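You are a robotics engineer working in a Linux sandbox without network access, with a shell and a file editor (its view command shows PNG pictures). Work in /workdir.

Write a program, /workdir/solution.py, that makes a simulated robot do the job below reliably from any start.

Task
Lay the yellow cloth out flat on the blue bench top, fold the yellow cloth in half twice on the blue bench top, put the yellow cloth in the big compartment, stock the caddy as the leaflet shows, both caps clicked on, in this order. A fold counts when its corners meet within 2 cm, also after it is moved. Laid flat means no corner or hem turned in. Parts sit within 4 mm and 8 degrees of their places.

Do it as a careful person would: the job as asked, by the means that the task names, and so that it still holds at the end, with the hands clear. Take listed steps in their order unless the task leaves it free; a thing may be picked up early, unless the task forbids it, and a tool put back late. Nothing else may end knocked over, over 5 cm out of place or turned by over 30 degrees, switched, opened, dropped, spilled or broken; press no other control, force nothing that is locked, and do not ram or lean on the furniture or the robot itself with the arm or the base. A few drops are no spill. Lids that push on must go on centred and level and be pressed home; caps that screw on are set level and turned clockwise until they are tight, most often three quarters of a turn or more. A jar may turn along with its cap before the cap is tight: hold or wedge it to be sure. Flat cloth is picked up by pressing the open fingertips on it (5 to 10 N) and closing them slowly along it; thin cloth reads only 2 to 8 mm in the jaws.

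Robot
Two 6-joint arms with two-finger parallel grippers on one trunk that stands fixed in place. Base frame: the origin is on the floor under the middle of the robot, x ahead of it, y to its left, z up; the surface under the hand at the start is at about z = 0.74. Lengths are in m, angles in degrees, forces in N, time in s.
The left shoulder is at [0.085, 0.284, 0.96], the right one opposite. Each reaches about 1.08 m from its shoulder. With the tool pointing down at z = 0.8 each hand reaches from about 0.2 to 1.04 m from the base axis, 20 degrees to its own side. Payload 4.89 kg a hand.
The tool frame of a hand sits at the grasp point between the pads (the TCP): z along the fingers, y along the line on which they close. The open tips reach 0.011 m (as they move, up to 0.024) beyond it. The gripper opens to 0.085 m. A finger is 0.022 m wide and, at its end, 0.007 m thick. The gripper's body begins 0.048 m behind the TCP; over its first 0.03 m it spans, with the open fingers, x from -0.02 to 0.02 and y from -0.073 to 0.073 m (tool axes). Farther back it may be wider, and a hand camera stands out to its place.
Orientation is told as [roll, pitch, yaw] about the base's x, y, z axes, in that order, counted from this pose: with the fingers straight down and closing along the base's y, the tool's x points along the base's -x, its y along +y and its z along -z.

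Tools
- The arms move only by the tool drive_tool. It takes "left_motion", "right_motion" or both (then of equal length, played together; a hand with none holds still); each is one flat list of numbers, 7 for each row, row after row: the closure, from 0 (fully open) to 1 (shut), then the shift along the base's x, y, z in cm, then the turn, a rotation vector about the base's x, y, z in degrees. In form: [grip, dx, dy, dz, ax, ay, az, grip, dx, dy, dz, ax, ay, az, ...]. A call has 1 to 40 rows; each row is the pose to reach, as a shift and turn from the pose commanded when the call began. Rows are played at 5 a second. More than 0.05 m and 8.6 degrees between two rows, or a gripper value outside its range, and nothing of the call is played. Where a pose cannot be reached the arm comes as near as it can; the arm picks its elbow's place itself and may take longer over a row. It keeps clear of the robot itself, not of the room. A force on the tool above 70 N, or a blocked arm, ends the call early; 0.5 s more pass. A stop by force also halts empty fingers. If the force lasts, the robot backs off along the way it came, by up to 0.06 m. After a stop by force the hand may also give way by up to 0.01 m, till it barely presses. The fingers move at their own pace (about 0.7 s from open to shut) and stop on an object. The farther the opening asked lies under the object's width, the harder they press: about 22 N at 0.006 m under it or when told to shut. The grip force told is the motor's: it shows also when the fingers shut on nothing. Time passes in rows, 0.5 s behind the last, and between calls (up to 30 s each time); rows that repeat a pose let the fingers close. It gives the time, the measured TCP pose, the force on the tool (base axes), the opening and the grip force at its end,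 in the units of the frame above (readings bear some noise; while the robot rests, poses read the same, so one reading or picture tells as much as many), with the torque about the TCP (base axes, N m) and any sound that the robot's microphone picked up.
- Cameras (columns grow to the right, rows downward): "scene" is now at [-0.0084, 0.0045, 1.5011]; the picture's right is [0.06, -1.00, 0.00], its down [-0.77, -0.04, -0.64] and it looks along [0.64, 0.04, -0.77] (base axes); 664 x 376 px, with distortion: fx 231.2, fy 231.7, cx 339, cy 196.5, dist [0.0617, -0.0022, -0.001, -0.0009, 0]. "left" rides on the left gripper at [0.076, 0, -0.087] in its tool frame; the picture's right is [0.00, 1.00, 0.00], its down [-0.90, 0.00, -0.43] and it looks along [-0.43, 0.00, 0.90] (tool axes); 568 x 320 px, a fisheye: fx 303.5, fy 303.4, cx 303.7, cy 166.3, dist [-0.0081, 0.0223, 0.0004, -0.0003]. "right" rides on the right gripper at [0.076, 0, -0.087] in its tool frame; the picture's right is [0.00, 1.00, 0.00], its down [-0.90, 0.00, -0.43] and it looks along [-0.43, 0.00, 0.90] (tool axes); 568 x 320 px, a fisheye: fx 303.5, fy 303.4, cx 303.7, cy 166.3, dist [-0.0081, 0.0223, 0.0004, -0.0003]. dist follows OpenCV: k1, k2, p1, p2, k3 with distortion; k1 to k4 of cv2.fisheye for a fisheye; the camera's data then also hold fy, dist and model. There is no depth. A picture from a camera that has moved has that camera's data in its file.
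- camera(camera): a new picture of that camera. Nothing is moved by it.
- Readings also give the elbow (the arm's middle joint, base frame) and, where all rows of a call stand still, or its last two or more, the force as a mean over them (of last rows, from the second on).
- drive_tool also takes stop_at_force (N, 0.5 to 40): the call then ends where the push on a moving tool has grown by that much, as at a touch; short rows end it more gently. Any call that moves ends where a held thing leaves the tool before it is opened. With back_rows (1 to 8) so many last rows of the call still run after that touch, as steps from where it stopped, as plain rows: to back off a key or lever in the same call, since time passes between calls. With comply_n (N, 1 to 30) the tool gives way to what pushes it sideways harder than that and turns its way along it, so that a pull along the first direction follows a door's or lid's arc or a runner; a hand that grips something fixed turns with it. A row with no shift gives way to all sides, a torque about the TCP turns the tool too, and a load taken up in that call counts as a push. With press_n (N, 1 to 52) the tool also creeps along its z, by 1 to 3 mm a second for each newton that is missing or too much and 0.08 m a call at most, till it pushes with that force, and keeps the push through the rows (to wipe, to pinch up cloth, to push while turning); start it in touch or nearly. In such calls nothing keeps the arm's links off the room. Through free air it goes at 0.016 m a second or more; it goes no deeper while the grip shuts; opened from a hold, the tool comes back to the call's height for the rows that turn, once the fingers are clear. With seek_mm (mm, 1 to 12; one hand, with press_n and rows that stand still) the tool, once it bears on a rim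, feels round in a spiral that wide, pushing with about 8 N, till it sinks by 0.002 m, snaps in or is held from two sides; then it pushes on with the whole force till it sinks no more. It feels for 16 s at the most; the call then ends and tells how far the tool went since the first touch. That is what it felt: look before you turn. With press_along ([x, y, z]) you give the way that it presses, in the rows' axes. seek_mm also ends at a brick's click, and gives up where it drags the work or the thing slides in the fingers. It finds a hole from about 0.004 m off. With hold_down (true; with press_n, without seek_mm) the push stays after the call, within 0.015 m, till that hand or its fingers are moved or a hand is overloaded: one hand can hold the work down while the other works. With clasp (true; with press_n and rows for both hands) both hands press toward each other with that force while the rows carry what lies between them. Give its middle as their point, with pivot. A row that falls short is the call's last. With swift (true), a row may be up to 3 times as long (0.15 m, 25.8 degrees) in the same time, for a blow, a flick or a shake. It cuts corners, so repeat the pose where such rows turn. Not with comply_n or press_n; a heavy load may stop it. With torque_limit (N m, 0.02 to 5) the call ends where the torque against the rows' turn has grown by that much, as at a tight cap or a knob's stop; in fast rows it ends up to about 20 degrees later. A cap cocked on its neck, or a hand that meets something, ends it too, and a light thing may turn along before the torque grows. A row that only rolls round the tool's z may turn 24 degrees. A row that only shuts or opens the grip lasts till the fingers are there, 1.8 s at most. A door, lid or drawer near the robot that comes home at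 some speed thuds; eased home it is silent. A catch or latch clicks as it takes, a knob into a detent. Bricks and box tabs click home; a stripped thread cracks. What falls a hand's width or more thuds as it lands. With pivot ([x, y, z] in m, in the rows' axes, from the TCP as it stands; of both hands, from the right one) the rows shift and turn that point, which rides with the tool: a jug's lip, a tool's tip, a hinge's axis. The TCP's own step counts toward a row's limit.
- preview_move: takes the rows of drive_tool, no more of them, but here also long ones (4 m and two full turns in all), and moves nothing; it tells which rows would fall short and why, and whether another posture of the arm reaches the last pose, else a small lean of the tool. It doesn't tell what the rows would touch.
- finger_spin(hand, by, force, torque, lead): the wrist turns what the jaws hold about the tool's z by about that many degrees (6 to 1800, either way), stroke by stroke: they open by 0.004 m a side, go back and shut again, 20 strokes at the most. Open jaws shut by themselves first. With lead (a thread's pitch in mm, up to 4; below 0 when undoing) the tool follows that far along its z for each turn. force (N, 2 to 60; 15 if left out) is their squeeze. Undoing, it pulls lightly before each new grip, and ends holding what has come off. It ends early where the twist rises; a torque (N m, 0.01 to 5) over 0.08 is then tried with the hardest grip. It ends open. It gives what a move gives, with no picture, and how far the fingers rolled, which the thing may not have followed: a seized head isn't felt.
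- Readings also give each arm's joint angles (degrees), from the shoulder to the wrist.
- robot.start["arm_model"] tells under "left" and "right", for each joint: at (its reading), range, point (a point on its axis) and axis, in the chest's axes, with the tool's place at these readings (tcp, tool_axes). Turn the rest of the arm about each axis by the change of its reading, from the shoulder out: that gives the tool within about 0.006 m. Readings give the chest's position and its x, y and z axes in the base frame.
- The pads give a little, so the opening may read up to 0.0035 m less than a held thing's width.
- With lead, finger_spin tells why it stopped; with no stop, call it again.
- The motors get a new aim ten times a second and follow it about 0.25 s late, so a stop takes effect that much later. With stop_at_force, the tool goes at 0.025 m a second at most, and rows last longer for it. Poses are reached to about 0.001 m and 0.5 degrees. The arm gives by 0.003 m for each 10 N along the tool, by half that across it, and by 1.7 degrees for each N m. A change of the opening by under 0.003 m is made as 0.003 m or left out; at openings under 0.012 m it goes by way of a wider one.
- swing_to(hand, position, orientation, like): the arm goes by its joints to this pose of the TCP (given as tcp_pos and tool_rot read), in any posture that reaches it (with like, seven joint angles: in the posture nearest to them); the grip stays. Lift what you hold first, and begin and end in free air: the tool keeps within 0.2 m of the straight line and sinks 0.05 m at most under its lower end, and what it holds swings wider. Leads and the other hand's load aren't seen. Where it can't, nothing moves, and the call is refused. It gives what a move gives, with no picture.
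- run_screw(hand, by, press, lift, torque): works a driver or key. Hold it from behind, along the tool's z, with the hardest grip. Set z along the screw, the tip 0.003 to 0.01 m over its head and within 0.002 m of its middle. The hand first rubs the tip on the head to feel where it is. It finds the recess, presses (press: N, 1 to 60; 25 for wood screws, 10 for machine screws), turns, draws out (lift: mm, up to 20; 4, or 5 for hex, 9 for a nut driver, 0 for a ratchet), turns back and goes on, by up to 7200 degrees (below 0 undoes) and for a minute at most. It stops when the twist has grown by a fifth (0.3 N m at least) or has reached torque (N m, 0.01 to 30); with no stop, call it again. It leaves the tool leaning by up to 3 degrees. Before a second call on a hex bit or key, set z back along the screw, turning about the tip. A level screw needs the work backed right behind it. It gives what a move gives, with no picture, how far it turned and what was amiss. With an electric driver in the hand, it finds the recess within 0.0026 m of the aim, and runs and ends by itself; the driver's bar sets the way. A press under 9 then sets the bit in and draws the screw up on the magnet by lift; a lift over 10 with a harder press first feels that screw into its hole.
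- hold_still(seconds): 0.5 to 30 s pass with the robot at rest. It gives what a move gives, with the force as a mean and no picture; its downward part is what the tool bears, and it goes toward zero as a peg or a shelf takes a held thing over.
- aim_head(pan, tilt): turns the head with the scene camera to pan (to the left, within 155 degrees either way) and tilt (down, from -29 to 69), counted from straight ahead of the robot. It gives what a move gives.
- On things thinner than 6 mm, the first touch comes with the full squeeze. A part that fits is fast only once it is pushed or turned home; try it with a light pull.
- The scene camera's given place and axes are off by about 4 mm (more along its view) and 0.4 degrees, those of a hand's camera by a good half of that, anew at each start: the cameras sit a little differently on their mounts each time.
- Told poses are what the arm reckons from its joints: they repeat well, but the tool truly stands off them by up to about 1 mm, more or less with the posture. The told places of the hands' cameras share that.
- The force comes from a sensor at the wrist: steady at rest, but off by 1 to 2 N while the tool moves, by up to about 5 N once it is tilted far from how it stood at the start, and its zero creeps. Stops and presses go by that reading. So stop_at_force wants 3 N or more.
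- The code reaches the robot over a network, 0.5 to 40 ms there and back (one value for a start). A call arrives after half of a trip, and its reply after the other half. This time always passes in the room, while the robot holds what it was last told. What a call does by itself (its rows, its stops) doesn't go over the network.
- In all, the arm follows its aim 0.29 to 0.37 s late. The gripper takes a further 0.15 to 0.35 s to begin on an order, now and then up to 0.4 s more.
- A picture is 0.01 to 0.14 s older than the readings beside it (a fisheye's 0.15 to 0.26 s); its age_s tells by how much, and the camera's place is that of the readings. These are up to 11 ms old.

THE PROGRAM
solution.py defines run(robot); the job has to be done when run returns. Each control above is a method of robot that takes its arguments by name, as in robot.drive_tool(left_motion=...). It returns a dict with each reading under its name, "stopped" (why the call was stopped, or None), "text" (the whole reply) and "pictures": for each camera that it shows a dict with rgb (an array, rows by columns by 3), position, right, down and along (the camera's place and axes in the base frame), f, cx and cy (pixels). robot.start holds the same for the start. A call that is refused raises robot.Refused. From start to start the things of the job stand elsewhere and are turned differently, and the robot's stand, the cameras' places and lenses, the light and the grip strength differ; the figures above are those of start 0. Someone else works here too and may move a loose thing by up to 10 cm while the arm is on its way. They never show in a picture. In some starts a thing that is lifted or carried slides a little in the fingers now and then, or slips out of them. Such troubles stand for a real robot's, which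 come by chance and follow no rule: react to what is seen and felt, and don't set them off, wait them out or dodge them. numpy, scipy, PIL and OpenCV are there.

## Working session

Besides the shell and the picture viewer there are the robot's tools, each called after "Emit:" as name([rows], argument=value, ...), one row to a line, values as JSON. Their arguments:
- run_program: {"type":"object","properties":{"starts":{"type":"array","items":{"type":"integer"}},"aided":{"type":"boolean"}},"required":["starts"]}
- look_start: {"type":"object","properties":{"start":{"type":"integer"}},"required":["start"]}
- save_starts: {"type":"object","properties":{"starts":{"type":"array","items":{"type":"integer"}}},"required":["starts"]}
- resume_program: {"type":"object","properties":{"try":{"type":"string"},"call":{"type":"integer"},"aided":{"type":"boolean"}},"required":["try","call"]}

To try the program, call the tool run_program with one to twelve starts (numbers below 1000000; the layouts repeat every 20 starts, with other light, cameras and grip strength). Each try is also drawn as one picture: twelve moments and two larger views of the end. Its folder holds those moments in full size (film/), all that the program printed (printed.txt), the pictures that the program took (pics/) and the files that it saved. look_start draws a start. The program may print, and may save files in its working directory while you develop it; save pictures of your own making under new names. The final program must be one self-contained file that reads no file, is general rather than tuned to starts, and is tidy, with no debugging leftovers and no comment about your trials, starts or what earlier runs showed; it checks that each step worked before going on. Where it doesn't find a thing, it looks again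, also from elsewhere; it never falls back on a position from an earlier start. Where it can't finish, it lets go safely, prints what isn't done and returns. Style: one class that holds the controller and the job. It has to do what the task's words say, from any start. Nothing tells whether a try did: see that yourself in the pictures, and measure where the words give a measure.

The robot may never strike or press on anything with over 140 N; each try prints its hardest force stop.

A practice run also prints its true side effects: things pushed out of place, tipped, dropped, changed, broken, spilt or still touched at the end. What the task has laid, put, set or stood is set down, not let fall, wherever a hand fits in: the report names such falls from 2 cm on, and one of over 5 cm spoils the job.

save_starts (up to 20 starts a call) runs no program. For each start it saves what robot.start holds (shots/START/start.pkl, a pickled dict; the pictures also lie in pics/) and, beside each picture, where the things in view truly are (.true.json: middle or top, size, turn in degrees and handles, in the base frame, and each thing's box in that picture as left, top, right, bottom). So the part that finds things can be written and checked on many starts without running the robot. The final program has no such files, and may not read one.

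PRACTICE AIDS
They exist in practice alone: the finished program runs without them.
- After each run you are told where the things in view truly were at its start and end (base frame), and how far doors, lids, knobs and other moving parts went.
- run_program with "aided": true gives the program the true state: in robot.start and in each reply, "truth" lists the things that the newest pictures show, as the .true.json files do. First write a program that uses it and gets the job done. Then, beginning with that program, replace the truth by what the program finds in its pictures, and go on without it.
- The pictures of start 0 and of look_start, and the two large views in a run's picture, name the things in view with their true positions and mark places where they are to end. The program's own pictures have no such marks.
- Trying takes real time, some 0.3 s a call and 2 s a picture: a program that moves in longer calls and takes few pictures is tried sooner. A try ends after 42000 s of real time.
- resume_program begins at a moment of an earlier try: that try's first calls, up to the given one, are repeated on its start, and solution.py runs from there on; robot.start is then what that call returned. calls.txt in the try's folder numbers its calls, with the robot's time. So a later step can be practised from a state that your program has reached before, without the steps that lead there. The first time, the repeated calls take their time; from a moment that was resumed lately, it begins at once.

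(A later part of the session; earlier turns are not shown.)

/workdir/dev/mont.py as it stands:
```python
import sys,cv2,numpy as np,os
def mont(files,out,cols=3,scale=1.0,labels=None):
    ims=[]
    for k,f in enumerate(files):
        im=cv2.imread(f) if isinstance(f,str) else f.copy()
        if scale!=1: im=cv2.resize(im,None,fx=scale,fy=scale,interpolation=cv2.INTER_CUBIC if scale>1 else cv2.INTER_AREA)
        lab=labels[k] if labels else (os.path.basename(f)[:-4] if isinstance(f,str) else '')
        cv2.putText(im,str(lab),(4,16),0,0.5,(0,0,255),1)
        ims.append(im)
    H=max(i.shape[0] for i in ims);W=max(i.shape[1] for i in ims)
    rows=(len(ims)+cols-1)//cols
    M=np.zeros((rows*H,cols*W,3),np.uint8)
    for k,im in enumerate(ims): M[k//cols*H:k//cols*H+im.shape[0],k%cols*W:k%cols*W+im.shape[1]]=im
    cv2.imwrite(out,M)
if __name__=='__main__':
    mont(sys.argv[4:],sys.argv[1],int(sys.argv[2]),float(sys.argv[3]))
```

```bash
cd /workdir; cat src/20_clothvis.py; cat src/80_job.py; cat src/90_main.py
```

```text
# ---------------------------------------------------------------- seeing the cloth

def yellowness(rgb):
    """Above 0 on yellow, about 0 on grey and below 0 on blue, whatever the brightness."""
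    r, g, b = np.moveaxis(rgb, -1, 0)
    return (np.minimum(r, g) - b) / (r + g + b + 30)


def is_bench(rgb, blueness=0.055):
    r, g, b = np.moveaxis(rgb, -1, 0)
    return ((b - r) / (r + g + b + 30) > blueness) & (g > r) & (b > 25)


def cloth_mask(rgb, step):
    """The cloth in a picture from above with cells of this size."""
    smooth = cv2.GaussianBlur(rgb, (0, 0), max(0.5, 0.0008 / step))
    yellow = yellowness(smooth)
    hue = smooth[..., 1] / (smooth[..., 0] + 1)
    parts = [m for m in blobs((yellow > 0.17) & (hue > 0.55), 0.0006 / step ** 2) if np.median(hue[m]) > 0.62]
    if not parts:
        return np.zeros(yellow.shape, bool)
    main = max(parts, key=lambda m: m.sum() * min(np.median(hue[m]) - 0.6, 0.1))
    near = grown(main, max(1, 0.003 / step))
    return ndimage.binary_fill_holes(main | (near & (yellow > 0.09)))


def outline(grid, mask):
    """The mask's outer edge, anticlockwise, with a point every millimetre."""
    found = cv2.findContours(mask.astype(np.uint8), cv2.RETR_EXTERNAL, cv2.CHAIN_APPROX_NONE)[0]
    edge = max(found, key=len)[:, 0, ::-1] * grid.step + grid.corner
    edge = ndimage.gaussian_filter1d(edge, 1.0, axis=0, mode="wrap")
    if np.sum(edge[:, 0] * np.roll(edge[:, 1], -1) - edge[:, 1] * np.roll(edge[:, 0], -1)) < 0:
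        edge = edge[::-1]
    edge = np.vstack([edge, edge[:1]])
    run = np.r_[0, np.cumsum(np.linalg.norm(np.diff(edge, axis=0), axis=1))]
    marks = np.arange(0, run[-1], 0.001)
    return np.stack([np.interp(marks, run, edge[:, k]) for k in range(2)], -1)


def fit_line(points):
    """A line through the points: a point on it, its direction (first to last) and the worst miss."""
    middle = points.mean(0)
    direction = np.linalg.eigh((points - middle).T @ (points - middle))[1][:, 1]
    direction = direction * np.sign(direction @ (points[-1] - points[0]) + 1e-12)
    return middle, direction, float(np.abs((points - middle) @ across(direction)).max())


def crossing(p, u, q, v):
    return p + u * ((q - p) @ across(v)) / (u @ across(v) + 1e-12)


def outline_corners(edge, bare):
    """The pointed places of an outline. bare(points) tells where the cloth is seen to end."""
    count, span = len(edge), 10
    back, forth = unit(np.roll(edge, span, 0) - edge), unit(np.roll(edge, -span, 0) - edge)
    angle = np.degrees(np.arctan2(forth[:, 0] * back[:, 1] - forth[:, 1] * back[:, 0], (back * forth).sum(1))) % 360
    outside = edge + 0.005 * unit((np.roll(edge, -2, 0) - np.roll(edge, 2, 0)) @ [[0, -1], [1, 0]])
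    free = bare(outside) > 0.5
    corners = []
    for i in np.flatnonzero((angle < 140) & (angle <= ndimage.minimum_filter1d(angle, 17, mode="wrap"))):
        if free[(i + np.arange(-9, 10)) % count].mean() < 0.75:
            continue
        arms = []
        for side in (1, -1):
            points = edge[(i + side * np.arange(3, 28)) % count]
            length = 9
            while length + 3 < len(points) and fit_line(points[:length + 3])[2] < 0.001 + 0.012 * length / 1000:
                length += 3
            arms.append(fit_line(points[:length])[:2])
        (p, u), (q, v) = arms
        opening = math.degrees(math.atan2(across(u) @ v, u @ v)) % 360
        tip = crossing(p, u, q, v) if 25 < opening < 155 else edge[i]
        blunt = float(np.linalg.norm(edge[(i + np.arange(-6, 7)) % count] - tip, axis=1).min())
        corners.append(SimpleNamespace(at=tip if blunt < 0.004 else edge[i], inward=unit(u + v), angle=opening))
    return corners


def picture_corners(view, grid):
    """The cloth's mask, where there is none for sure, and its outline's corners, as one picture shows them."""
    mask = cloth_mask(from_above(view, grid), grid.step)
    bare = (read_picture(view.valid, project(view, at_height(grid.xy, BENCH_Z))) > 0.9) & ~mask
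    return mask, bare, outline_corners(outline(grid, mask), lambda p: read_map(grid, bare, p)) if mask.any() else []


def sight_lines_meet(first, p, second, q):
    """Where the lines from two cameras to points of the bench come closest, and how close."""
    u, v = unit(xyz(p, BENCH_Z) - first.origin), unit(xyz(q, BENCH_Z) - second.origin)
    s, t = np.linalg.lstsq(np.stack([u, -v], 1), second.origin - first.origin, rcond=None)[0]
    a, b = first.origin + s * u, second.origin + t * v
    return (a + b) / 2, dist(a, b)


def see_cloth(views, centre):
    """The cloth's footprint and pointed places, with their heights, from two pictures."""
    grid = make_grid(centre, 0.3, 0.001)
    (mask_a, bare_a, corners_a), (mask_b, bare_b, corners_b) = (picture_corners(v, grid) for v in views)
    parts = blobs((mask_a | mask_b) & ~bare_a & ~bare_b, 1500)
    if not parts:
        return None
    pairs = []
    for a, b in itertools.product(corners_a, corners_b):
        point, miss = sight_lines_meet(views[0], a.at, views[1], b.at)
        height = point[2] - BENCH_Z
        if miss < 0.004 and -0.008 < height < 0.06 and a.inward @ b.inward > 0.75:
            pairs.append((miss + 0.05 * abs(height), a, b, point))
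    corners, used = [], set()
    for _, a, b, point in sorted(pairs, key=lambda pair: pair[0]):
        if id(a) not in used and id(b) not in used:
            used |= {id(a), id(b)}
            corners.append(SimpleNamespace(at=point[:2], inward=unit(a.inward + b.inward),
                                           odds=true_corner_odds((a.angle + b.angle) / 2, point[2] - BENCH_Z)))
    mask, edge = parts[0], outline(grid, parts[0])
    centre = grid.xy[mask].mean(0)
    for angle in range(0, 360, 30):
        tip = edge[np.argmax(edge @ way(angle))]
        if all(dist(tip, corner.at) > 0.03 for corner in corners):
            near = grid.xy[mask & (np.linalg.norm(grid.xy - tip, axis=-1) < 0.03)]
            corners.append(SimpleNamespace(at=tip, inward=unit(near.mean(0) - tip), odds=0.0))
    return SimpleNamespace(grid=grid, mask=mask, edge=edge, corners=corners, centre=centre, quad=fit_quad(edge),
                           spread=mask.sum() * (grid.step / CLOTH) ** 2)


def true_corner_odds(angle, height):
    """How likely a pointed place is one of the cloth's own corners: those tend to be sharp and to lie low."""
    return 1 / (1 + math.exp(0.055 * (angle - 90) + 260 * np.clip(height, 0, 0.012) - 1.1))


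def fit_quad(edge):
    """Four straight sides for an outline: their corners, anticlockwise, and how far the outline strays from them."""
    corners = cv2.boxPoints(cv2.minAreaRect(np.float32(1000 * edge))).astype(float) / 1000
    if across(corners[1] - corners[0]) @ (corners[2] - corners[1]) < 0:
        corners = corners[::-1]
    for _ in range(2):
        lines = []
        for a, b in zip(corners, np.roll(corners, -1, 0)):
            along, inward = seen_from(np.r_[a, heading(b - a)], edge).T
            points = edge[(np.abs(along / dist(a, b) - 0.5) < 0.4) & (np.abs(inward) < 0.03)]
            if len(points) < 0.5 * dist(a, b) / 0.001:
                return None
            lines.append(fit_line(points))
        corners = np.array([crossing(*before[:2], *line[:2]) for before, line in zip(lines[-1:] + lines, lines)])
    return SimpleNamespace(corners=corners, sides=np.linalg.norm(np.roll(corners, -1, 0) - corners, axis=1),
                           wavy=max(line[2] for line in lines),
                           blunt=np.linalg.norm(edge - corners[:, None], axis=-1).min(1))


def corners_from(cloth, facing):
    """The corners of the cloth's outline, anticlockwise, beginning with the side that faces a direction."""
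    corners = cloth.quad.corners
    return np.roll(corners, -np.argmax(unit(np.roll(corners, -1, 0) - corners) @ across(facing)), 0)


def reach_of(cloth, start, direction, breadth=0.012):
    """Where the cloth ends on a track that leads from a place in a direction."""
    along, aside = seen_from(np.r_[start, heading(direction)], cloth.edge).T
    return start + along[np.abs(aside) < max(breadth, np.abs(aside).min() + 0.004)].max() * direction


def drift_seen(view, end, direction):
    """How far the cloth's outline has gone in a direction from where it ended, as a picture shows it; nil where it doesn't."""
    track = np.arange(-0.016, 0.016, 0.0002)[:, None] * direction
    yellow = yellowness(read_picture(view.rgb, project(view, at_height(end + track, BENCH_Z + 0.002)))) > 0.1
    return track[np.flatnonzero(yellow).max()] if yellow.any() and not yellow[-1] else np.zeros(2)


def is_flat(cloth, leeway):
    """Tells if the cloth lies flat, no corner or hem turned in; the more leeway, the more its tips may curl."""
    quad = cloth.quad
    return (quad is not None and cloth.spread > 0.992 - 0.003 * leeway
            and quad.sides.min() > CLOTH - 0.007 - 0.001 * leeway and np.ptp(quad.sides) < 0.01 + 0.0005 * leeway
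            and quad.blunt.max() < 0.0065 + 0.0013 * leeway and quad.wavy < 0.0045 + 0.0007 * leeway)


def is_halved(cloth):
    """Tells if the outline is that of a cloth folded once; the end that overhangs the bench may droop."""
    quad = cloth.quad
    if quad is None or quad.wavy > 0.014:
        return False
    excess = np.sort(quad.sides) - CLOTH * np.array([0.5, 0.5, 1, 1])
    return -0.02 < excess.min() and excess.max() < 0.017


def is_quartered(cloth, raised=0.0):
    """Tells if the outline is as square and as small as corners that meet leave it; lying raised, it looks larger."""
    quad = cloth.quad
    return (quad is not None and quad.wavy < 0.007 and np.ptp(quad.sides) < 0.02
            and abs(quad.sides.max() / (1 + raised / SURVEY_HEIGHT) - CLOTH / 2) < 0.013)


def runs_along(cloth, a, b):
    """The share of the straight line between two places that follows the cloth's outline."""
    line = np.linspace(a, b, 20)
    return float((np.linalg.norm(line[:, None] - cloth.edge[::3], axis=-1).min(1) < 0.009).mean())


def has_moved(cloth, view, spot):
    """Tells if a picture shows the cloth's outline near a spot elsewhere than it was."""
    grid = make_grid(spot, 0.08, 0.002)
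    top, was = from_above(view, grid, BENCH_Z + 0.003), read_map(cloth.grid, cloth.mask, grid.xy) > 0.5
    seen = read_picture(view.valid, project(view, at_height(grid.xy, BENCH_Z + 0.003))) > 0.9
    return bool(shrunk(seen & np.where(was, is_bench(top), yellowness(top) > 0.17), 3).sum() > 25)

    # ------------------------------------------------------------ the job

    def park(self, *hands):
        self.travel({hand: PARKED[hand] for hand in hands}, 0.95)

    def get_ready(self):
        """Find the things of the job and calibrate the hands' cameras; tells if the caddy was measured."""
        self.cloth_at = self.search_cloth()
        if not any(self.find_caddy() and self.calibrate("left") for _ in range(3)):
            return False
        self.find_parts(list(PARTS))
        self.park("left")
        self.calibrate("right")
        return True

    def stock_caddy(self):
        """Stock the caddy in the leaflet's order; gives what isn't done."""
        self.park("right")
        self.find_caddy()
        self.find_parts(list(PARTS))
        return ["stocking the " + name for name in PARTS if not self.stock(name)]

    def run(self):
        undone = ["finding the caddy, and all that follows"]
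        try:
            if self.get_ready():
                undone = ["folding and stowing the cloth", "stocking the caddy"]
                undone[:1] = self.put_cloth_away()
                undone[-1:] = self.stock_caddy()
            self.park(*HANDS)
        except self.robot.Refused as refusal:
            print("A call was refused:", refusal)
        print("Not done: " + "; ".join(undone) if undone else "The job is done.")


def run(robot):
    CaddyJob(robot).run()
```

```bash
cd /workdir; cat src/10_geom.py; cat src/40_motion.py
```

```text
# ---------------------------------------------------------------- geometry

def unit(v):
    v = np.asarray(v, float)
    return v / (np.linalg.norm(v, axis=-1, keepdims=True) + 1e-12)


def dist(a, b):
    return float(np.linalg.norm(np.asarray(a, float) - b))


def xyz(xy, z):
    return np.array([xy[0], xy[1], z], float)


def heading(v):
    return math.degrees(math.atan2(v[1], v[0]))


def way(degrees):
    return np.array([math.cos(math.radians(degrees)), math.sin(math.radians(degrees))])


def across(v):
    """The plane vector v turned a quarter to the left."""
    return np.array([-v[1], v[0]])


def wrap(degrees, period=360.0):
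    return (degrees + period / 2) % period - period / 2


def placed(frame, local):
    """Points given in a frame (x, y, yaw), in the base's axes."""
    local = np.asarray(local, float)
    return frame[:2] + local[..., :1] * way(frame[2]) + local[..., 1:2] * way(frame[2] + 90)


def seen_from(frame, points):
    """Points of the base's plane in a frame's own axes."""
    return (np.asarray(points)[..., :2] - frame[:2]) @ np.array([way(frame[2]), way(frame[2] + 90)]).T


def yawed(degrees):
    return Rotation.from_euler("z", degrees, degrees=True)


def pitched(degrees):
    return Rotation.from_euler("y", degrees, degrees=True)


def yaw_of(rot):
    return wrap(heading(rot.apply([0, 1, 0])) - 90)


def rectangle(half, step=0.004):
    """Points round a rectangle about the origin."""
    corners = np.array([(1, 1), (-1, 1), (-1, -1), (1, -1), (1, 1)]) * half
    return np.vstack([np.linspace(a, b, round(dist(a, b) / step), endpoint=False) for a, b in zip(corners, corners[1:])])


def bezier(*points, count=16):
    """Points along the smooth curve that these points steer."""
    shares, order = np.linspace(0, 1, count)[:, None], len(points) - 1
    return sum(math.comb(order, k) * shares ** k * (1 - shares) ** (order - k) * point for k, point in enumerate(points))


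def at_height(points, z):
    return np.insert(np.asarray(points, float), 2, z, -1)


def leaned(rot, toward, degrees):
    """rot, tipped so that the fingers point by so many degrees toward a direction in the plane."""
    axis = np.cross(-UP, xyz(unit(toward[:2]), 0))
    return Rotation.from_rotvec(axis * degrees, degrees=True) * rot


def closure(opening):
    return float(np.clip(1 - opening / FULL_OPENING, 0, 1))


def tip_reach(opening):
    """How far the fingertips reach beyond the TCP; they swing on an arc as they open."""
    return 0.0245 - 0.057 + math.sqrt(0.057 ** 2 - (opening / 2 - 0.0055) ** 2)


def hand_boxes(opening):
    """Boxes (low corner, high corner) that cover a hand that points down, from its TCP."""
    half, tip = opening / 2, -tip_reach(opening)
    boxes = [(0.011, half + 0.008, 0.0, 0.005), (0.011, half + 0.016, 0.005, 0.035), (0.02, half + 0.028, 0.035, 0.048),
             (0.02, min(half + 0.045, 0.073), 0.048, 0.062), (0.02, 0.073, 0.062, 0.098), (0.045, 0.073, 0.098, 0.13),
             (0.05, 0.05, 0.13, 0.33)]
    camera = (-0.105, -0.03, 0.061), (-0.04, 0.03, 0.125)
    return np.array([((-x, -y, tip + low), (x, y, tip + high)) for x, y, low, high in boxes] + [camera])


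def hand_points(pos, rot, opening, count=2):
    shares = np.array(list(itertools.product(np.linspace(0, 1, count), repeat=3)))
    return pos + rot.apply(np.vstack([low + shares * (high - low) for low, high in hand_boxes(opening)]))


def hand_clearance(points, pos, rot, opening):
    """How far a hand keeps from some points."""
    local, boxes = rot.inv().apply(points - pos)[:, None], hand_boxes(opening)
    return float(np.linalg.norm(np.maximum(np.maximum(boxes[:, 0] - local, local - boxes[:, 1]), 0), axis=-1).min())


def arm_heading(hand, wrist):
    """The direction of the plane in which the arm stands when its wrist is at this place."""
    wrist = wrist - ARM_BASE[hand]
    aside = math.asin(WRIST_ASIDE / max(np.hypot(*wrist[:2]), WRIST_ASIDE))
    return heading(wrist) + SIDE[hand] * math.degrees(aside)


def wrist_joints(hand, pos, rot):
    """The three joints behind a hand at this pose, from its wrist to the forearm's end."""
    fingers = rot.apply(-UP)
    wrist = pos - TOOL_LENGTH * fingers
    normal = xyz(way(arm_heading(hand, wrist) + 90), 0)
    link = wrist - WRIST_LINK * unit(np.cross(fingers, normal))
    return wrist, link, link + SIDE[hand] * WRIST_ASIDE * normal


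def arm_clearance(points, hand, pos, rot, opening):
    """How far a hand, its wrist and the forearm's end keep from some points."""
    wrist, link, joint = wrist_joints(hand, pos, rot)
    spine = np.vstack([np.linspace(wrist, link, 5), np.linspace(link, joint + 0.2 * (joint - link), 8)])
    return min(hand_clearance(points, pos, rot, opening), np.linalg.norm(points[:, None] - spine, axis=-1).min() - WRIST_RADIUS)


def arm_slack(hand, pos, rot):
    """How far the arm is from being stretched out, or from meeting the body, with the tool at this pose."""
    wrist, _, joint = wrist_joints(hand, pos, rot)
    return min(ARM_LENGTH - dist(joint, ARM_BASE[hand]), dist(wrist[:2], ARM_BASE[hand][:2]) - 0.262 + 0.22 * (pos[2] - 0.78))


def within_reach(hand, pos, rot, toward=None, slack=0.015):
    """rot, leaned away from the arm's base (or toward a direction) or back as little as the reach needs."""
    if toward is None:
        toward = pos - ARM_BASE[hand] if dist(pos[:2], ARM_BASE[hand][:2]) > 0.55 else way(180)
    best = -np.inf, rot
    for degrees in range(0, 60, 2):
        turn = leaned(rot, toward, degrees)
        best = max(best, (arm_slack(hand, pos, turn), turn), key=lambda choice: choice[0])
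        if best[0] >= slack:
            break
    return best[1]


def tips_at(hand, tip, rot):
    """The pose that has the shut fingertips at a place, leaning as far as the reach needs."""
    rot = within_reach(hand, tip + TIP * rot.apply(UP), rot, slack=0.02)
    return tip + TIP * rot.apply(UP), rot


def lay_stations(ends, rots, forward, path, aside=0.0):
    """The hands' poses along a way of laying the cloth down, which leads forward to {hand: its end}."""
    return [{hand: tips_at(hand, xyz(end - back * forward + [0, aside], BENCH_Z + up), leaned(rots[hand], -forward, lean))
             for hand, end in ends.items()} for back, up, lean in path]


def scooping(facing, lean, twist=0):
    """The rotation of a hand that leans over and points at a side of the cloth; a twist raises its camera."""
    return leaned(yawed(heading(facing) - 90), -facing, lean) * yawed(twist)


def lower_tip_at(tip, rot, opening):
    """The pose and closure of a scooping hand that has its lower fingertip at a place."""
    return tip + rot.apply([0, -max(opening, 0.006) / 2, tip_reach(max(opening, 0.011))]), rot, closure(opening)


def hem_scoop(hem, openings=(0.082,), path=HEM_SCOOP):
    """The right hand's stations for getting in under the halved cloth's end."""
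    return [{"right": lower_tip_at(xyz(hem + [0, aside], BENCH_Z + up), scooping(way(STRIP_HEADING), 52, 12), opening)}
            for aside, up in path for opening in openings]


def fold_scoop(corner, middle, facing, lean):
    """The left hand's stations for getting in under the corner of the outer fold and along it to its middle."""
    tips = [xyz(corner + [0, aside], BENCH_Z + up) for aside, up in FOLD_SCOOP]
    dip = [{"left": lower_tip_at(tip, scooping(way(92), lean), 0.032 / math.sin(math.radians(lean)))} for tip in tips]
    return dip + [{"left": lower_tip_at(tips[-1] + xyz(middle - corner, 0), scooping(facing, lean), 0.045)}]


# ---------------------------------------------------------------- cameras

def finger_shadow(view, pos, rot, opening):
    """The pixels that a hand's own fingers hide."""
    shadow = np.zeros(view.rgb.shape[:2], np.uint8)
    half, tip = opening / 2, -tip_reach(opening)
    pieces = ([(0.011, half, half + 0.0075, tip), (0.011, half, half + 0.012, tip + 0.036)],
              [(0.013, half + 0.002, half + 0.022, tip + 0.035), (0.018, half, half + 0.04, tip + 0.06)])
    for side, piece in itertools.product((1, -1), pieces):
        points = [(x, side * y, z) for wide, *ys, z in piece for x in (-wide, wide) for y in ys]
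        cv2.fillConvexPoly(shadow, cv2.convexHull(np.int32(project(view, pos + rot.apply(points)).round())), 1)
    return grown(shadow, 2)


def make_view(picture):
    u, _, vt = np.linalg.svd(np.array([picture["right"], picture["down"], picture["along"]], float))
    return SimpleNamespace(
        rgb=np.asarray(picture["rgb"], np.float32), origin=np.array(picture["position"], float),
        axes=u @ vt, focal=np.array([picture["f"], picture.get("fy", picture["f"])], float),
        centre=np.array([picture["cx"], picture["cy"]], float),
        dist=np.r_[np.array(picture.get("dist", []), float), np.zeros(5)][:5],
        fisheye=picture.get("model") == "fisheye", valid=np.ones(np.shape(picture["rgb"])[:2], np.float32))


def project(view, points):
    x, y, z = np.moveaxis((np.asarray(points, float) - view.origin) @ view.axes.T, -1, 0)
    k = view.dist
    if view.fisheye:
        r = np.hypot(x, y) + 1e-12
        angle = np.arctan2(r, z)
        scale = angle * np.polyval([k[3], k[2], k[1], k[0], 1], angle ** 2) / r
        u, v = x * scale, y * scale
    else:
        x, y = x / np.maximum(z, 1e-3), y / np.maximum(z, 1e-3)
        r2 = np.minimum(x * x + y * y, 9.0)
        scale = np.polyval([k[4], k[1], k[0], 1], r2)
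        u = x * scale + 2 * k[2] * x * y + k[3] * (r2 + 2 * x * x)
        v = y * scale + 2 * k[3] * x * y + k[2] * (r2 + 2 * y * y)
    return np.stack([u, v], -1) * view.focal + view.centre


def trimmed(view, trim):
    """The view with its camera shifted and turned a little, in the camera's own axes."""
    return SimpleNamespace(**{**vars(view), "origin": view.origin + trim[:3] @ view.axes,
                              "axes": Rotation.from_rotvec(trim[3:]).as_matrix() @ view.axes})


def read_picture(image, uv, outside=0.0):
    """The values of a picture, or of a map of its size, at a row or a table of pixels."""
    values = cv2.remap(image, np.float32(uv).reshape(-1, uv.shape[-2], 2), None, cv2.INTER_LINEAR, borderValue=outside)
    return values.reshape(uv.shape[:-1] + image.shape[2:])


def make_grid(centre, half, step):
    """A map of a level plane: rows run along x, columns along y."""
    half = np.broadcast_to(np.asarray(half, float), 2)
    shape = tuple(int(n) for n in np.round(2 * half / step))
    corner = np.asarray(centre[:2], float) - half + step / 2
    return SimpleNamespace(corner=corner, step=step, shape=shape,
                           xy=corner + step * np.moveaxis(np.indices(shape), 0, -1))


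def read_map(grid, image, xy, outside=0.0):
    cells = (np.asarray(xy, float) - grid.corner) / grid.step
    values = ndimage.map_coordinates(np.asarray(image, np.float32), cells.reshape(-1, 2).T, order=1, cval=outside)
    return values.reshape(cells.shape[:-1])


def from_above(view, grid, z=BENCH_Z):
    """The picture redrawn on a level plane; black where the camera doesn't see it."""
    return read_picture(view.rgb, project(view, at_height(grid.xy, z)))


def blobs(mask, least=1):
    """The connected parts of a mask, largest first."""
    labels, count = ndimage.label(mask)
    sizes = np.bincount(labels.ravel(), minlength=count + 1)[1:]
    return [labels == k + 1 for k in np.argsort(-sizes) if sizes[k] >= least]


def disc(radius):
    radius = int(round(radius))
    return cv2.getStructuringElement(cv2.MORPH_ELLIPSE, (2 * radius + 1, 2 * radius + 1))


def grown(mask, radius):
    return cv2.dilate(mask.astype(np.uint8), disc(radius)) > 0


def shrunk(mask, radius):
    return cv2.erode(mask.astype(np.uint8), disc(radius)) > 0


class CaddyJob:
    """The controller of both arms and the job that they do."""

    def __init__(self, robot):
        self.robot = robot
        self.reading = robot.start
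        self.pos, self.rot = {}, {}
        self.grip = {hand: closure(self.gap(hand)) if self.gap(hand) > 0.01 else 1.0 for hand in HANDS}
        for hand in HANDS:
            self.adopt_measured_pose(hand)
        self.clicks = 0
        self.trim = {hand: np.zeros(6) for hand in HANDS}
        self.white = None
        self.caddy = self.tray = None
        self.parts, self.stocked = {}, set()
        self.free_grid = make_grid((0.7, 0.0), (0.55, 0.8), 0.004)
        self.free = np.zeros(self.free_grid.shape, bool)
        self.zone = self.bench_edge = self.cloth_at = None
        self.laid_toward = np.zeros(2)

    # ------------------------------------------------------------ readings

    def gap(self, hand):
        return self.reading[hand + "_finger_gap"]

    def force(self, hand):
        return np.array(self.reading[hand + "_wrist_force"], float)

    def measured(self, hand):
        return (np.array(self.reading[hand + "_tcp_pos"], float),
                Rotation.from_euler("xyz", self.reading[hand + "_tool_rot"], degrees=True))

    def adopt_measured_pose(self, hand):
        """Take the commanded pose from the readings, allowing for how the arm gives under a push."""
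        pos, self.rot[hand] = self.measured(hand)
        force, fingers = self.force(hand), self.rot[hand].apply(-UP)
        give = 0.00015 * (force + fingers * (force @ fingers))
        self.pos[hand] = pos - give if np.linalg.norm(force) > 2.5 else pos

    def look(self, camera):
        view = make_view(self.robot.camera(camera=camera)["pictures"][camera])
        if camera in HANDS:
            view = trimmed(view, self.trim[camera])
            view.valid = np.float32(~finger_shadow(view, *self.measured(camera), self.gap(camera)))
        if self.zone is None:
            top = cv2.GaussianBlur(from_above(view, self.free_grid), (0, 0), 0.6)
            self.free |= is_bench(top) | grown(cloth_mask(top, self.free_grid.step), 2)
        return view

    # ------------------------------------------------------------ moving

    def motion(self, hand, rows):
        return [float(number) for grip, pos, rot in rows
                for number in (grip, *(100 * (pos - self.pos[hand])), *(rot * self.rot[hand].inv()).as_rotvec(degrees=True))]

    def drive(self, rows, **options):
        """Play rows of (closure, position, rotation) for one or both hands; tells if all were played."""
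        count = max(map(len, rows.values()))
        for first in range(0, count, 40):
            motions = {}
            for hand, poses in rows.items():
                poses = (poses + poses[-1:] * count)[first:min(first + 40, count)]
                motions[hand + "_motion"] = self.motion(hand, poses)
                self.grip[hand], self.pos[hand], self.rot[hand] = poses[-1]
            self.reading = self.robot.drive_tool(**motions, **options)
            self.clicks += any(sound in str(self.reading.get("heard")) for sound in ("snap", "click"))
            cut_short = bool(self.reading["stopped"])
            for hand in rows:
                pos, rot = self.measured(hand)
                off, turned = dist(pos, self.pos[hand]), math.degrees((rot * self.rot[hand].inv()).magnitude())
                loaded = np.linalg.norm(self.force(hand)) > 2.5
                cut_short |= "press_n" not in options and (off > 0.008 + 0.01 * loaded or turned > 4)
                cut_short |= "approached as far as" in self.reading["text"]
                if cut_short or "press_n" in options or (not loaded and (off > 0.0015 or turned > 0.8)):
                    self.adopt_measured_pose(hand)
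            if cut_short:
                for hand in rows:
                    self.adopt_measured_pose(hand)
                return False
        return True

    def rows_through(self, stations, step=0.04):
        """Rows that lead the hands together through stations, each {hand: (position, rotation, closure)}."""
        now = {hand: (self.pos[hand], self.rot[hand], self.grip[hand]) for hand in set().union(*stations)}
        rows = {hand: [] for hand in now}
        for station in stations:
            goal = {hand: tuple(old if new is None else new
                                for old, new in itertools.zip_longest(now[hand], station.get(hand, ())))
                    for hand in now}
            turn = {hand: (goal[hand][1] * now[hand][1].inv()).as_rotvec(degrees=True) for hand in now}
            count = max(math.ceil(max(dist(goal[hand][0], now[hand][0]) / step, np.linalg.norm(turn[hand]) / 8, 0.5))
                        for hand in now)
            for hand, share in itertools.product(now, np.arange(1, count + 1) / count):
                rows[hand].append((goal[hand][2], now[hand][0] + share * (goal[hand][0] - now[hand][0]),
                                   Rotation.from_rotvec(share * turn[hand], degrees=True) * now[hand][1]))
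            now = goal
        return rows

    def follow(self, *stations, step=0.04, **options):
        """Lead the hands through stations; tells if they got to the last one."""
        return self.drive(self.rows_through(stations, step), **options)

    def move(self, hand, pos=None, rot=None, grip=None, **options):
        return self.follow({hand: (pos, rot, grip)}, **options)

    def route(self, goals, height):
        """Stations that take the hands up to a safe height, across and down to {hand: (position, rotation, closure)}."""
        stations = [{} for _ in range(4)]
        for hand, (pos, rot, *grip) in goals.items():
            ends = [(xyz(p, max(p[2], height)), r) for p, r in ((self.pos[hand], self.rot[hand]), (pos, rot))]
            yaws = [wrap(yaw_of(r) - arm_heading(hand, p)) + arm_heading(hand, p) for p, r in ends]
            leans = [(yawed(-yaw) * r).as_rotvec() for yaw, (_, r) in zip(yaws, ends)]
            for station, share in zip(stations, np.linspace(0, 1, 4)):
                place, yaw, lean = ((1 - share) * a + share * b for a, b in ((ends[0][0], ends[1][0]), yaws, leans))
                turn = within_reach(hand, place, yawed(yaw) * Rotation.from_rotvec(lean))
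                station[hand] = (place, turn, *grip) if share else (place, turn)
        return stations + [goals, goals]

    def can_follow(self, stations):
        """Tells if the arms can pass through stations without meeting each other or the body."""
        motions = {hand + "_motion": self.motion(hand, [(0.5, *station[hand][:2]) for station in stations]) for hand in stations[0]}
        return "fall short" not in self.robot.preview_move(**motions)["text"]

    def draw_back(self, hand, height):
        """Bring a hand a little toward its own shoulder, away from the other one and from the end of its reach."""
        home = xyz(ARM_BASE[hand][:2] + [0.4, 0.0], max(self.pos[hand][2], height))
        gently = {"step": 0.01, "stop_at_force": 12}
        self.move(hand, self.pos[hand] + 0.02 * UP + 0.02 * unit(home - self.pos[hand]), **gently)
        self.move(hand, xyz(self.pos[hand], home[2]), **gently)
        self.move(hand, self.pos[hand] + min(0.15, dist(home, self.pos[hand])) * unit(home - self.pos[hand]), **gently)

    def travel(self, goals, height):
        """Take the hands to their goals over a safe height; where they are held up, draw back and try again."""
        if self.follow(*self.route(goals, height)):
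            return True
        for hand in HANDS:
            self.draw_back(hand, height)
        return all(self.follow(*self.route({hand: goal}, height)) for hand, goal in goals.items())
```

```bash
cd /workdir; python3 dev/sm3.py 064 171 163 161 | cut -c1-220; sed -n 246,256p src/50_cloth.py
```

```text
== 161 .20 None SHAKE .39 c0c2N .41 c0c1F .71 c2c1HN #108 m275 b3 z[4 1 1 1] c3c0HF NOPINCH #127 m281 b8 z[4 1 1 1] c3c0HF NOPINCH #146 m277 b8 z[4 1 1 1] c2c1HN #166 m274 b4 z[3 1 1 1] c2c1HN #186 m271 b4 z[2 1 1 1] c3c
   .28
== 163 .18 c2c0N .25 c2c0N .46 c2c1F .92 c3c0HN #113 m277 b6 z[1 9 3 1] c2c1HF #134 m292 b11 z[1 8 3 3] c3c0HN #154 m289 b10 z[1 18 3 1] c2c1HF #175 m290 b9 z[1 9 3 5] c3c0HN #195 m290 b10 z[1 14 3 1] c2c1HF #216 m287 b8
== 171 .28 c0c3N .30 c2c3F .77 c1c0HN #93 m291 b16 z[1 1 4 4] c2c3HF #114 m274 b9 z[1 1 1 15] c1c0HN #134 m287 b12 z[6 1 6 15] c2c3HF #155 m276 b9 z[6 1 1 11] c0c3HN #175 m294 b16 z[13 1 7 9] c2c3HF #196 m293 b10 z[11 1 
   .27
        return None

    def cloth_holds(self, cloth, tried, crosswise, stubborn):
        """Ways to hold the cloth with both hands: their worth, the grasps, the side's outward direction, if it is a hem.

        Of a cloth that is nearly spread, the hem is preferred that is likely to be turned, as the sides next to it are short.
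        A corner that stays turned in is made to trail, best over the bench's edge."""
        sides = []
        if cloth.quad and cloth.spread > 0.72:
            ends = [SimpleNamespace(at=at, odds=max(corner.odds * (dist(corner.at, at) < 0.015) for corner in cloth.corners))
                    for at in cloth.quad.corners]
```

```bash
cd /workdir; ls runs | tail -30; cat dev/x35.py | head -120; nproc
```

```text
057_start107
058_start107
059_start107
060_start107
061_start107
062_start120
062_start122
062_start123
062_start124
062_start132
062_start133
062_start134
062_start135
062_start136
062_start137
062_start139
062_start141
063_start1
064_start160
064_start161
064_start163
064_start165
064_start166
064_start167
064_start168
064_start169
064_start170
064_start171
064_start178
064_start179
def exp(j, p):
    p.show=False; watch(j,p); watch2(j,p,False)
    spym(j,'plan_scoop',lambda r:'RES '+('None' if r is None else f3(r[0]*1000,0)+' lean %d '%r[1])+cs(p)); spym(j,'take_by_fold',lambda r:'RES %.1f '%(j.gap('left')*1e3)+cs(p))
    wo=j.work_on
    def work(c,step,*a):
        r=wo(c,step,*a); log('RES',r is not None,cs(p),mx(p)); return r
    j.work_on=work; sk=j.stock
    def stock(n):
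        r=sk(n); log('RES',r,st(p,n)); return r
    j.stock=stock; lf=j.lay_flat
    def lay():
        r=lf(); log('RES flat' if r else 'RES notflat',spread(p)); return r
    j.lay_flat=lay; ch=j.choose_hold
    def hold(*a):
        if time.time()-p.t0>5000: raise SystemError('too long')
        return ch(*a)
    j.choose_hold=hold
    j.run()
2
```

```bash
cd /workdir; python3 dev/sm3.py 064 171 163 161 | fold -w 230; for d in runs/064_*; do echo -n "$d: "; grep -E "RES flat|RES notflat" $d/printed.txt | cut -c1-24 | tr '\n' ' '; tail -1 $d/calls.txt | cut -c1-40; done; head -20 runs/064_start171/printed.txt | cut -c1-200
```

```text
== 161 .20 None SHAKE .39 c0c2N .41 c0c1F .71 c2c1HN #108 m275 b3 z[4 1 1 1] c3c0HF NOPINCH #127 m281 b8 z[4 1 1 1] c3c0HF NOPINCH #146 m277 b8 z[4 1 1 1] c2c1HN #166 m274 b4 z[3 1 1 1] c2c1HN #186 m271 b4 z[2 1 1 1] c3c0HF NOPINC
H #205 m265 b8 z[3 2 3 1] c3c0HF NOPINCH #224 m272 b7 z[5 3 3 1] c2c1HN #244 m267 b5 z[3 1 5 1] c2c1HN #264 m275 b5 z[2 1 1 1] c3c0HF NOPINCH #283 m262 b11 z[4 1 2 1] c3c2HN #303 m292 b5 z[5 2 8 2] FLAT
   .28
== 163 .18 c2c0N .25 c2c0N .46 c2c1F .92 c3c0HN #113 m277 b6 z[1 9 3 1] c2c1HF #134 m292 b11 z[1 8 3 3] c3c0HN #154 m289 b10 z[1 18 3 1] c2c1HF #175 m290 b9 z[1 9 3 5] c3c0HN #195 m290 b10 z[1 14 3 1] c2c1HF #216 m287 b8 z[1 9 3 3
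] c3c0HN #236 m290 b12 z[1 9 4 1] c3c2HF #257 m289 b15 z[2 9 5 1] c0c3HF #278 m289 b15 z[2 9 5 1] c3c2HF #299 m289 b20 z[5 10 4 1]
== 171 .28 c0c3N .30 c2c3F .77 c1c0HN #93 m291 b16 z[1 1 4 4] c2c3HF #114 m274 b9 z[1 1 1 15] c1c0HN #134 m287 b12 z[6 1 6 15] c2c3HF #155 m276 b9 z[6 1 1 11] c0c3HN #175 m294 b16 z[13 1 7 9] c2c3HF #196 m293 b10 z[11 1 9 12] FLAT
   .27
runs/064_start160: 328 706.0 s drive_tool
runs/064_start161: 373 789.9 s camera
runs/064_start163: 299 623.7 s camera
runs/064_start165: 393 859.7 s drive_tool
runs/064_start166: 332 724.1 s drive_tool
runs/064_start167: 283 630.5 s camera
runs/064_start168: 317 676.6 s drive_tool
runs/064_start169: 240 552.5 s camera
runs/064_start170: 293 637.5 s drive_tool
runs/064_start171: 272 644.9 s camera
runs/064_start178: 287 602.9 s drive_tool
runs/064_start179: 255 567.3 s drive_tool
 long')
                              ^^^^^^^^^^^^^^^^^^^^^^^^^^^^^
SystemError: too long
```

```bash
cd /workdir; grep -n -iE "pinch|hold" runs/064_start161/printed.txt | sed -n 8,24p | cut -c1-260; sed -n 108,128p runs/064_start161/calls.txt | cut -c1-100; cat dev/common.py | head -80 | cut -c1-220
```

```text
108 241.8 s camera
109 242.1 s preview_move
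110 248.6 s drive_tool
111 249.7 s drive_tool
112 250.9 s drive_tool
113 253.0 s drive_tool
114 254.3 s drive_tool
115 255.9 s drive_tool
116 256.8 s drive_tool
117 258.1 s drive_tool
118 260.1 s drive_tool
119 261.4 s drive_tool
120 263.0 s drive_tool
121 264.1 s drive_tool
122 265.4 s drive_tool
123 267.1 s drive_tool
124 273.4 s drive_tool
125 273.4 s camera
126 275.9 s drive_tool
127 275.9 s camera
128 276.1 s preview_move
TN={'tube cap':'swab tube cap'}
def st(p,n):
    t=p.truth.get(TN.get(n,n))
    return f"{n}: {f3(np.array(t['centre'])*1000,0)} z{t['foot_top_z']} tilt {t['tilt']}" if t else n+' ?'
def spy(name, fmt=lambda r: ''):
    f=globals()[name]
    def g(*a,**k):
        t0=time.process_time(); r=f(*a,**k); log('   ..',name,fmt(r),'%.1fs'%(time.process_time()-t0)); return r
    globals()[name]=g
def spym(j,name,fmt=str):
    f=getattr(j,name)
    def g(*a,**k):
        r=f(*a,**k); log('  >',name,*[x for x in a if isinstance(x,str)],'->',fmt(r)); return r
    setattr(j,name,g)
def spread(p):
    if 'yellow cloth' not in p.truth: return ''
    C=corners(p); D=np.linalg.norm(C[:,None]-C[None],axis=-1); return f3(D[np.triu_indices(4,1)]*1000,0)+' z'+f3((C[:,2]-.74)*1000,0)+' open %.2f'%p.truth['yellow cloth']['lies_open']
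def near(p,q):
    if 'yellow cloth' not in p.truth: return f3(q*1000,0)
    d=np.linalg.norm(corners(p)[:,:2]-q,axis=1); return 'c%d+%.0f'%(d.argmin(),d.min()*1000)
def watch(j,p):
    def sv(c):
        if c is None: return None
        q=c.quad
        return '%.2f '%c.spread+('' if q is None else f3(q.sides*1000,0)+' wavy %.1f blunt %.1f '%(q.wavy*1000,q.blunt.max()*1000))+'| '+spread(p)
    spym(j,'survey_cloth',sv)
    spym(j,'choose_hold',lambda r:r and ' '.join(near(p,g[0])+'(%.0f)'%yaw_of(r[1][h]) for h,g in r[0].items())+(' whole' if r[3] else '')+(' far' if r[2][0]>0 else ' near'))
    spym(j,'pinch',lambda r:f'{r} {j.gap("left")*1000:.1f} {j.gap("right")*1000:.1f}')
    spym(j,'pull_taut',lambda r:'%.3f'%dist(j.tip_of('left'),j.tip_of('right')))
    spym(j,'lay_down',lambda r:f'{r} {j.gap("left")*1000:.1f} {j.gap("right")*1000:.1f}')
    spym(j,'choose_zone',lambda r:f3(j.zone)+' edge %.3f'%j.bench_edge)
    for n in ('shake_out','fold_once','fold_again','stow','lower_in','in_place','click_on','put_back','find_parts','carry_over','calibrate','find_caddy'): spym(j,n)
    for n in ('pick_up','take_aim'): spym(j,n,lambda r:None if r is None else f3(r*1000,1))
    spy('fit_caddy',lambda r:f3(r[0],4)+f3(r[1]*1000,1)+'%.2f'%r[2]); spy('has_moved',str)
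def restore(j,run):
    L=open(f'/workdir/runs/{run}/log.txt').read().split('\n'); import re
    fits=[[np.array(x.split(),float) for x in re.findall(r'\[([^\]]*)\]',l)] for l in L if '.. fit_caddy' in l]
    j.caddy=fits[1][0]; j.trim={'left':fits[1][1]/1000,'right':fits[2][1]/1000}
    j.zone=np.array([l for l in L if 'choose_zone ->' in l][0].split('[')[1].split(']')[0].split(),float); j.free[:]=True; j.bench_edge=float([l for l in L if 'choose_zone ->' in l][0].split()[-1])
def cs(p): return ''.join(f3((c-[0,0,.74])*1000,0) for c in corners(p))
def p_edge(run): return pickle.load(open(f'/workdir/runs/{run}/p034.pkl','rb'))['truth']['blue bench top']['top'][0]-0.392
def tips(j): return ' tips '+''.join(f3(j.tip_of(h)*1000-[0,0,740],0) for h in HANDS)
def mx(p): return ' max %.0f'%(1000*np.linalg.norm(corners(p)[:,None]-corners(p),axis=-1).max())
def watch2(j,p,pics=True):
    G=lambda:f'{j.gap("left")*1e3:.1f} {j.gap("right")*1e3:.1f} '
    spym(j,'feel_edge',lambda r:'RES edge %.1f'%(1000*(j.bench_edge-p.truth['blue bench top']['top'][0]+.39)) if 'blue bench top' in p.truth else j.bench_edge)
    spym(j,'can_follow'); spy('drift_seen',lambda r:f3(r*1000,1)); sc=j.scoop; ol=j.open_and_leave; ca=j.carry
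    def scoop(hem):
        log('RES hem',f3(hem*1000,0),'over',f3(np.sort(j.bench_edge-corners(p)[:,0])[2:]*1000,0)); r=sc(hem); log('RES scoop',r,G(),cs(p),tips(j))
        if pics: j.look('right')
        return r
    def leave(hands,o,on=(0,0)):
        if np.any(on) or j.tip_of('left')[1]>j.zone[1]+.3: log('RES held',G(),cs(p),mx(p),tips(j))
        if pics and np.any(on) and on[1]<-.01: j.look('left'); j.look('right')
        return ol(hands,o,on)
    def carry(*a,**k):
        if sys._getframe(1).f_code.co_name in('fold_again','stow'):
            log('RES lift',G(),cs(p),tips(j))
            if pics: j.look('left')
        return ca(*a,**k)
    j.scoop=scoop; j.open_and_leave=leave; j.carry=carry
```

```bash
cd /workdir; sed -n 225,246p src/50_cloth.py; cat dev/sw.py; cat dev/cv.py; cat dev/off.py
```

```text
        return {hand: middle + SIDE[hand] * half for hand in HANDS}

    # ------------------------------------------------------------ laying the cloth flat

    def point_grasp(self, cloth, corner):
        """A pinch across a pointed place, short of its tip, where both fingers find cloth."""
        closing = across(corner.inward)
        for depth in np.arange(0.016 + 0.014 * (corner.odds > 0.2), 0.045, 0.002):
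            spot = corner.at + depth * corner.inward
            if read_map(cloth.grid, cloth.mask, [spot + 0.024 * closing, spot - 0.024 * closing]).min() > 0.5:
                return spot, closing, 0.045
        return corner.at + 0.028 * corner.inward, closing, 0.06

    def hem_grasp(self, cloth, corner, other, outward):
        """A pinch across a straight piece of hem, near a corner but clear of its tip; None if there is no such piece."""
        line = unit(other - corner)
        along, out = (cloth.edge - corner) @ line, (cloth.edge - corner) @ outward
        for inset in np.arange(0.03, 0.075, 0.006):
            hem = out[(np.abs(out) < 0.04) & (np.abs(along - inset) < 0.011)]
            if len(hem) and np.ptp(hem) < 0.006:
                return corner + inset * line + (hem.max() - 0.015) * outward, outward, 0.04
        return None
# sw.py RUN start:n ... : the survey pictures with these call numbers, from above
exec(open('/workdir/dev/off.py').read())
ims=[]; S=int(os.environ.get('S',300)); NC=int(os.environ.get('NC',5))
for a in sys.argv[2:]:
    s,ns=a.split(':')
    for n in ns.split(','):
        run=f'{sys.argv[1]}_start{s}'; v=load(run,int(n)); G=make_grid(v.origin,0.45,0.004); P=G.xy[cloth_mask(from_above(v,G),0.004)]
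        cen=(P.min(0)+P.max(0))/2; half=np.ptp(P,axis=0).max()/2+.025
        g=make_grid(cen,half,2*half/S); im=bgr(from_above(v,g)[::-1,::-1]); px=lambda p:tuple(int(x) for x in (np.array(g.shape)-1-(np.array(p[:2])-g.corner)/g.step)[::-1])
        t=v.truth.get('yellow cloth')
        for k,p in enumerate(t['own_corners'] if t else []): cv2.putText(im,str(k),px(p),0,0.4,(0,0,255),1); cv2.circle(im,px(p),2,(0,0,255),-1)
        cv2.putText(im,f'{s} #{n}',(2,12),0,0.45,(255,255,255),1); ims.append(im)
ims+=[ims[0]*0]*(-len(ims)%NC)
cv2.imwrite('/workdir/tmp/a.png',np.vstack([np.hstack(ims[i:i+NC]) for i in range(0,len(ims),NC)]))
# cv.py RUN... : corner close-ups of nearly flat surveys
exec(open('/workdir/dev/off.py').read())
rows=[]; lo=float(os.environ.get('LO',.93))
for d in sorted(sum([glob.glob(f'/workdir/runs/{a}*') for a in sys.argv[1:]],[])):
    run=os.path.basename(d); last=None
    for l in open(d+'/log.txt'):
        if 'camera right' in l and 'view_cloth' in l: last=int(l.split()[0][1:])
        if '> survey_cloth' in l and last:
            v=load(run,last); t=v.truth['yellow cloth']; n=last; last=None
            if t['lies_open']<lo: continue
            C=np.array(t['own_corners']); ims=[]; w=l.split('->')[1].split('|')[0].replace('wavy','w').replace('blunt','b')
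            for c in C:
                g=make_grid(c[:2]+.012*unit(C[:,:2].mean(0)-c[:2]),.035,.07/84); im=bgr(from_above(v,g,.743)[::-1,::-1]); q=tuple(int(x) for x in (np.array(g.shape)-1-(c[:2]-g.corner)/g.step)[::-1]); cv2.circle(im,q,1,(0,0,255),-1); cv2.putText(im,'%.0f'%(1000*(c[2]-.74)),(32,46),0,.4,(0,0,200),1); ims.append(im)
            im=np.vstack([np.zeros((14,340,3),np.uint8),np.hstack(ims+[np.zeros((84,4,3),np.uint8)])]); cv2.putText(im,f'{run[9:]}#{n}{w[5:]}',(0,10),0,.36,(255,255,255),1); rows.append(im)
n=4; rows+=[rows[0]*0]*(-len(rows)%n)
cv2.imwrite('/workdir/tmp/a.png',np.vstack([np.hstack(rows[i:i+n]) for i in range(0,len(rows),n)]))
import sys,glob,pickle,os,importlib.util,numpy as np,cv2
sys.path.insert(0,'/workdir/dev')
from mont import mont
src=''.join(open(f).read() for f in sorted(glob.glob('/workdir/src/*.py')))
exec(compile(src,'src','exec'))
def load(run,n):
    d=pickle.load(open(f'/workdir/runs/{run}/p{n:03d}.pkl','rb')); v=make_view(d['pic']); v.truth=d['truth']; v.reading=d['reading']; v.tag=d['tag']; v.cam=d['cam']; return v
def nums(run): return [int(os.path.basename(f)[1:-4]) for f in sorted(glob.glob(f'/workdir/runs/{run}/p[0-9]*.pkl'))]
def bgr(a): return np.ascontiguousarray(np.clip(a,0,255).astype(np.uint8)[...,::-1])
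def f3(v,n=3): return '['+' '.join(f'{x:.{n}f}' for x in np.ravel(v))+']'
TN={'tube cap':'swab tube cap'}
def true_pose(v,name):
    t=v.truth.get(TN.get(name,name))
    if t is None or t['tilt']>5: return None
    return xyz(t['centre'],t['foot_top_z'][0]),UP
RUNS18=sorted(os.path.basename(d) for d in glob.glob('/workdir/runs/018_*'))
SPOTS=np.array([(0.1,0.03),(0.1,0.0),(0.1,0.06),(0.1,-0.025),(0.06,-0.035),(0.14,-0.035),(0.06,0.028),(0.14,0.028)])
_W={}
def prep(run,n):
    if run not in _W:
        V=[load(run,k) for k in ((2,4,6,8) if run<'019' else [n for n in nums(run)[:14] if 'calibrate' in load(run,n).tag and load(run,n).cam=='left'])]
        f,trim,_=fit_caddy(V,spot_caddy(V[1],(0.62,0.15),0.3),list(HOLES),0.008,True)
        _W[run]=(f,trim,np.median([[np.median(read_picture(v.rgb[...,k],project(trimmed(v,trim),np.insert(placed(f,SPOTS),2,INSERT_TOP,1)))) for k in range(3)] for v in V],0))
    f,trim,white=_W[run]; v=trimmed(load(run,n),trim); r=v.reading
    v.pos,v.rot,v.gap=np.array(r['left_tcp_pos']),Rotation.from_euler('xyz',r['left_tool_rot'],degrees=True),r['left_finger_gap']
    v.valid=np.float32(~finger_shadow(v,v.pos,v.rot,v.gap))
    return study(v,white)
```

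```bash
cd /workdir; awk '/^#109 /,/^#147 /' runs/064_start161/log.txt | cut -c1-250; S=260 python3 dev/sw.py 064 161:108,127,146,166,186,205,224,244,264,283
```

```text
(no output)
```

View /workdir/tmp/a.png

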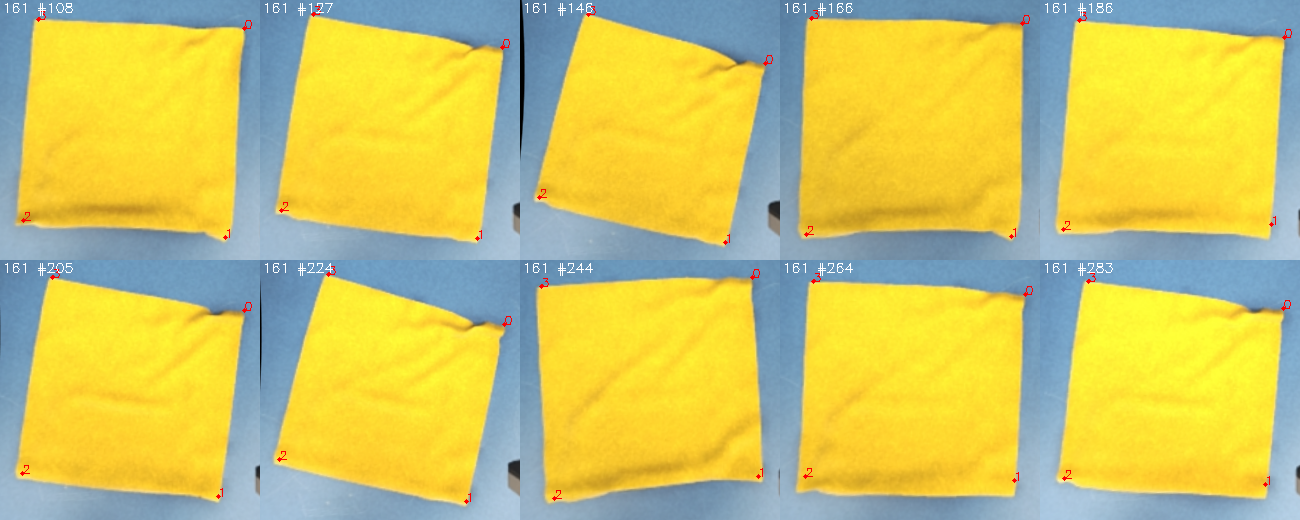

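```bash
cd /workdir; grep -n -A26 -m1 -E "^#?109\b" runs/064_start161/log.txt | cut -c1-260; head -3 runs/064_start161/log.txt | cut -c1-200
```

```text
#1 t3.7 park<search_cloth L[0.4199 0.5999 1.0495][0 0 0] F[0.0 -0.3 0.4] T[0.02 -0.01 -0.02] g85.1/0 R[0.4200 -0.5999 1.0495][0 0 -0] F[0.0 -0.1 -0.1] T[0.02 0.02 0.01] g85.1/0 
#2 camera scene search_cloth<get_ready
#3 camera scene find_caddy<get_ready
```

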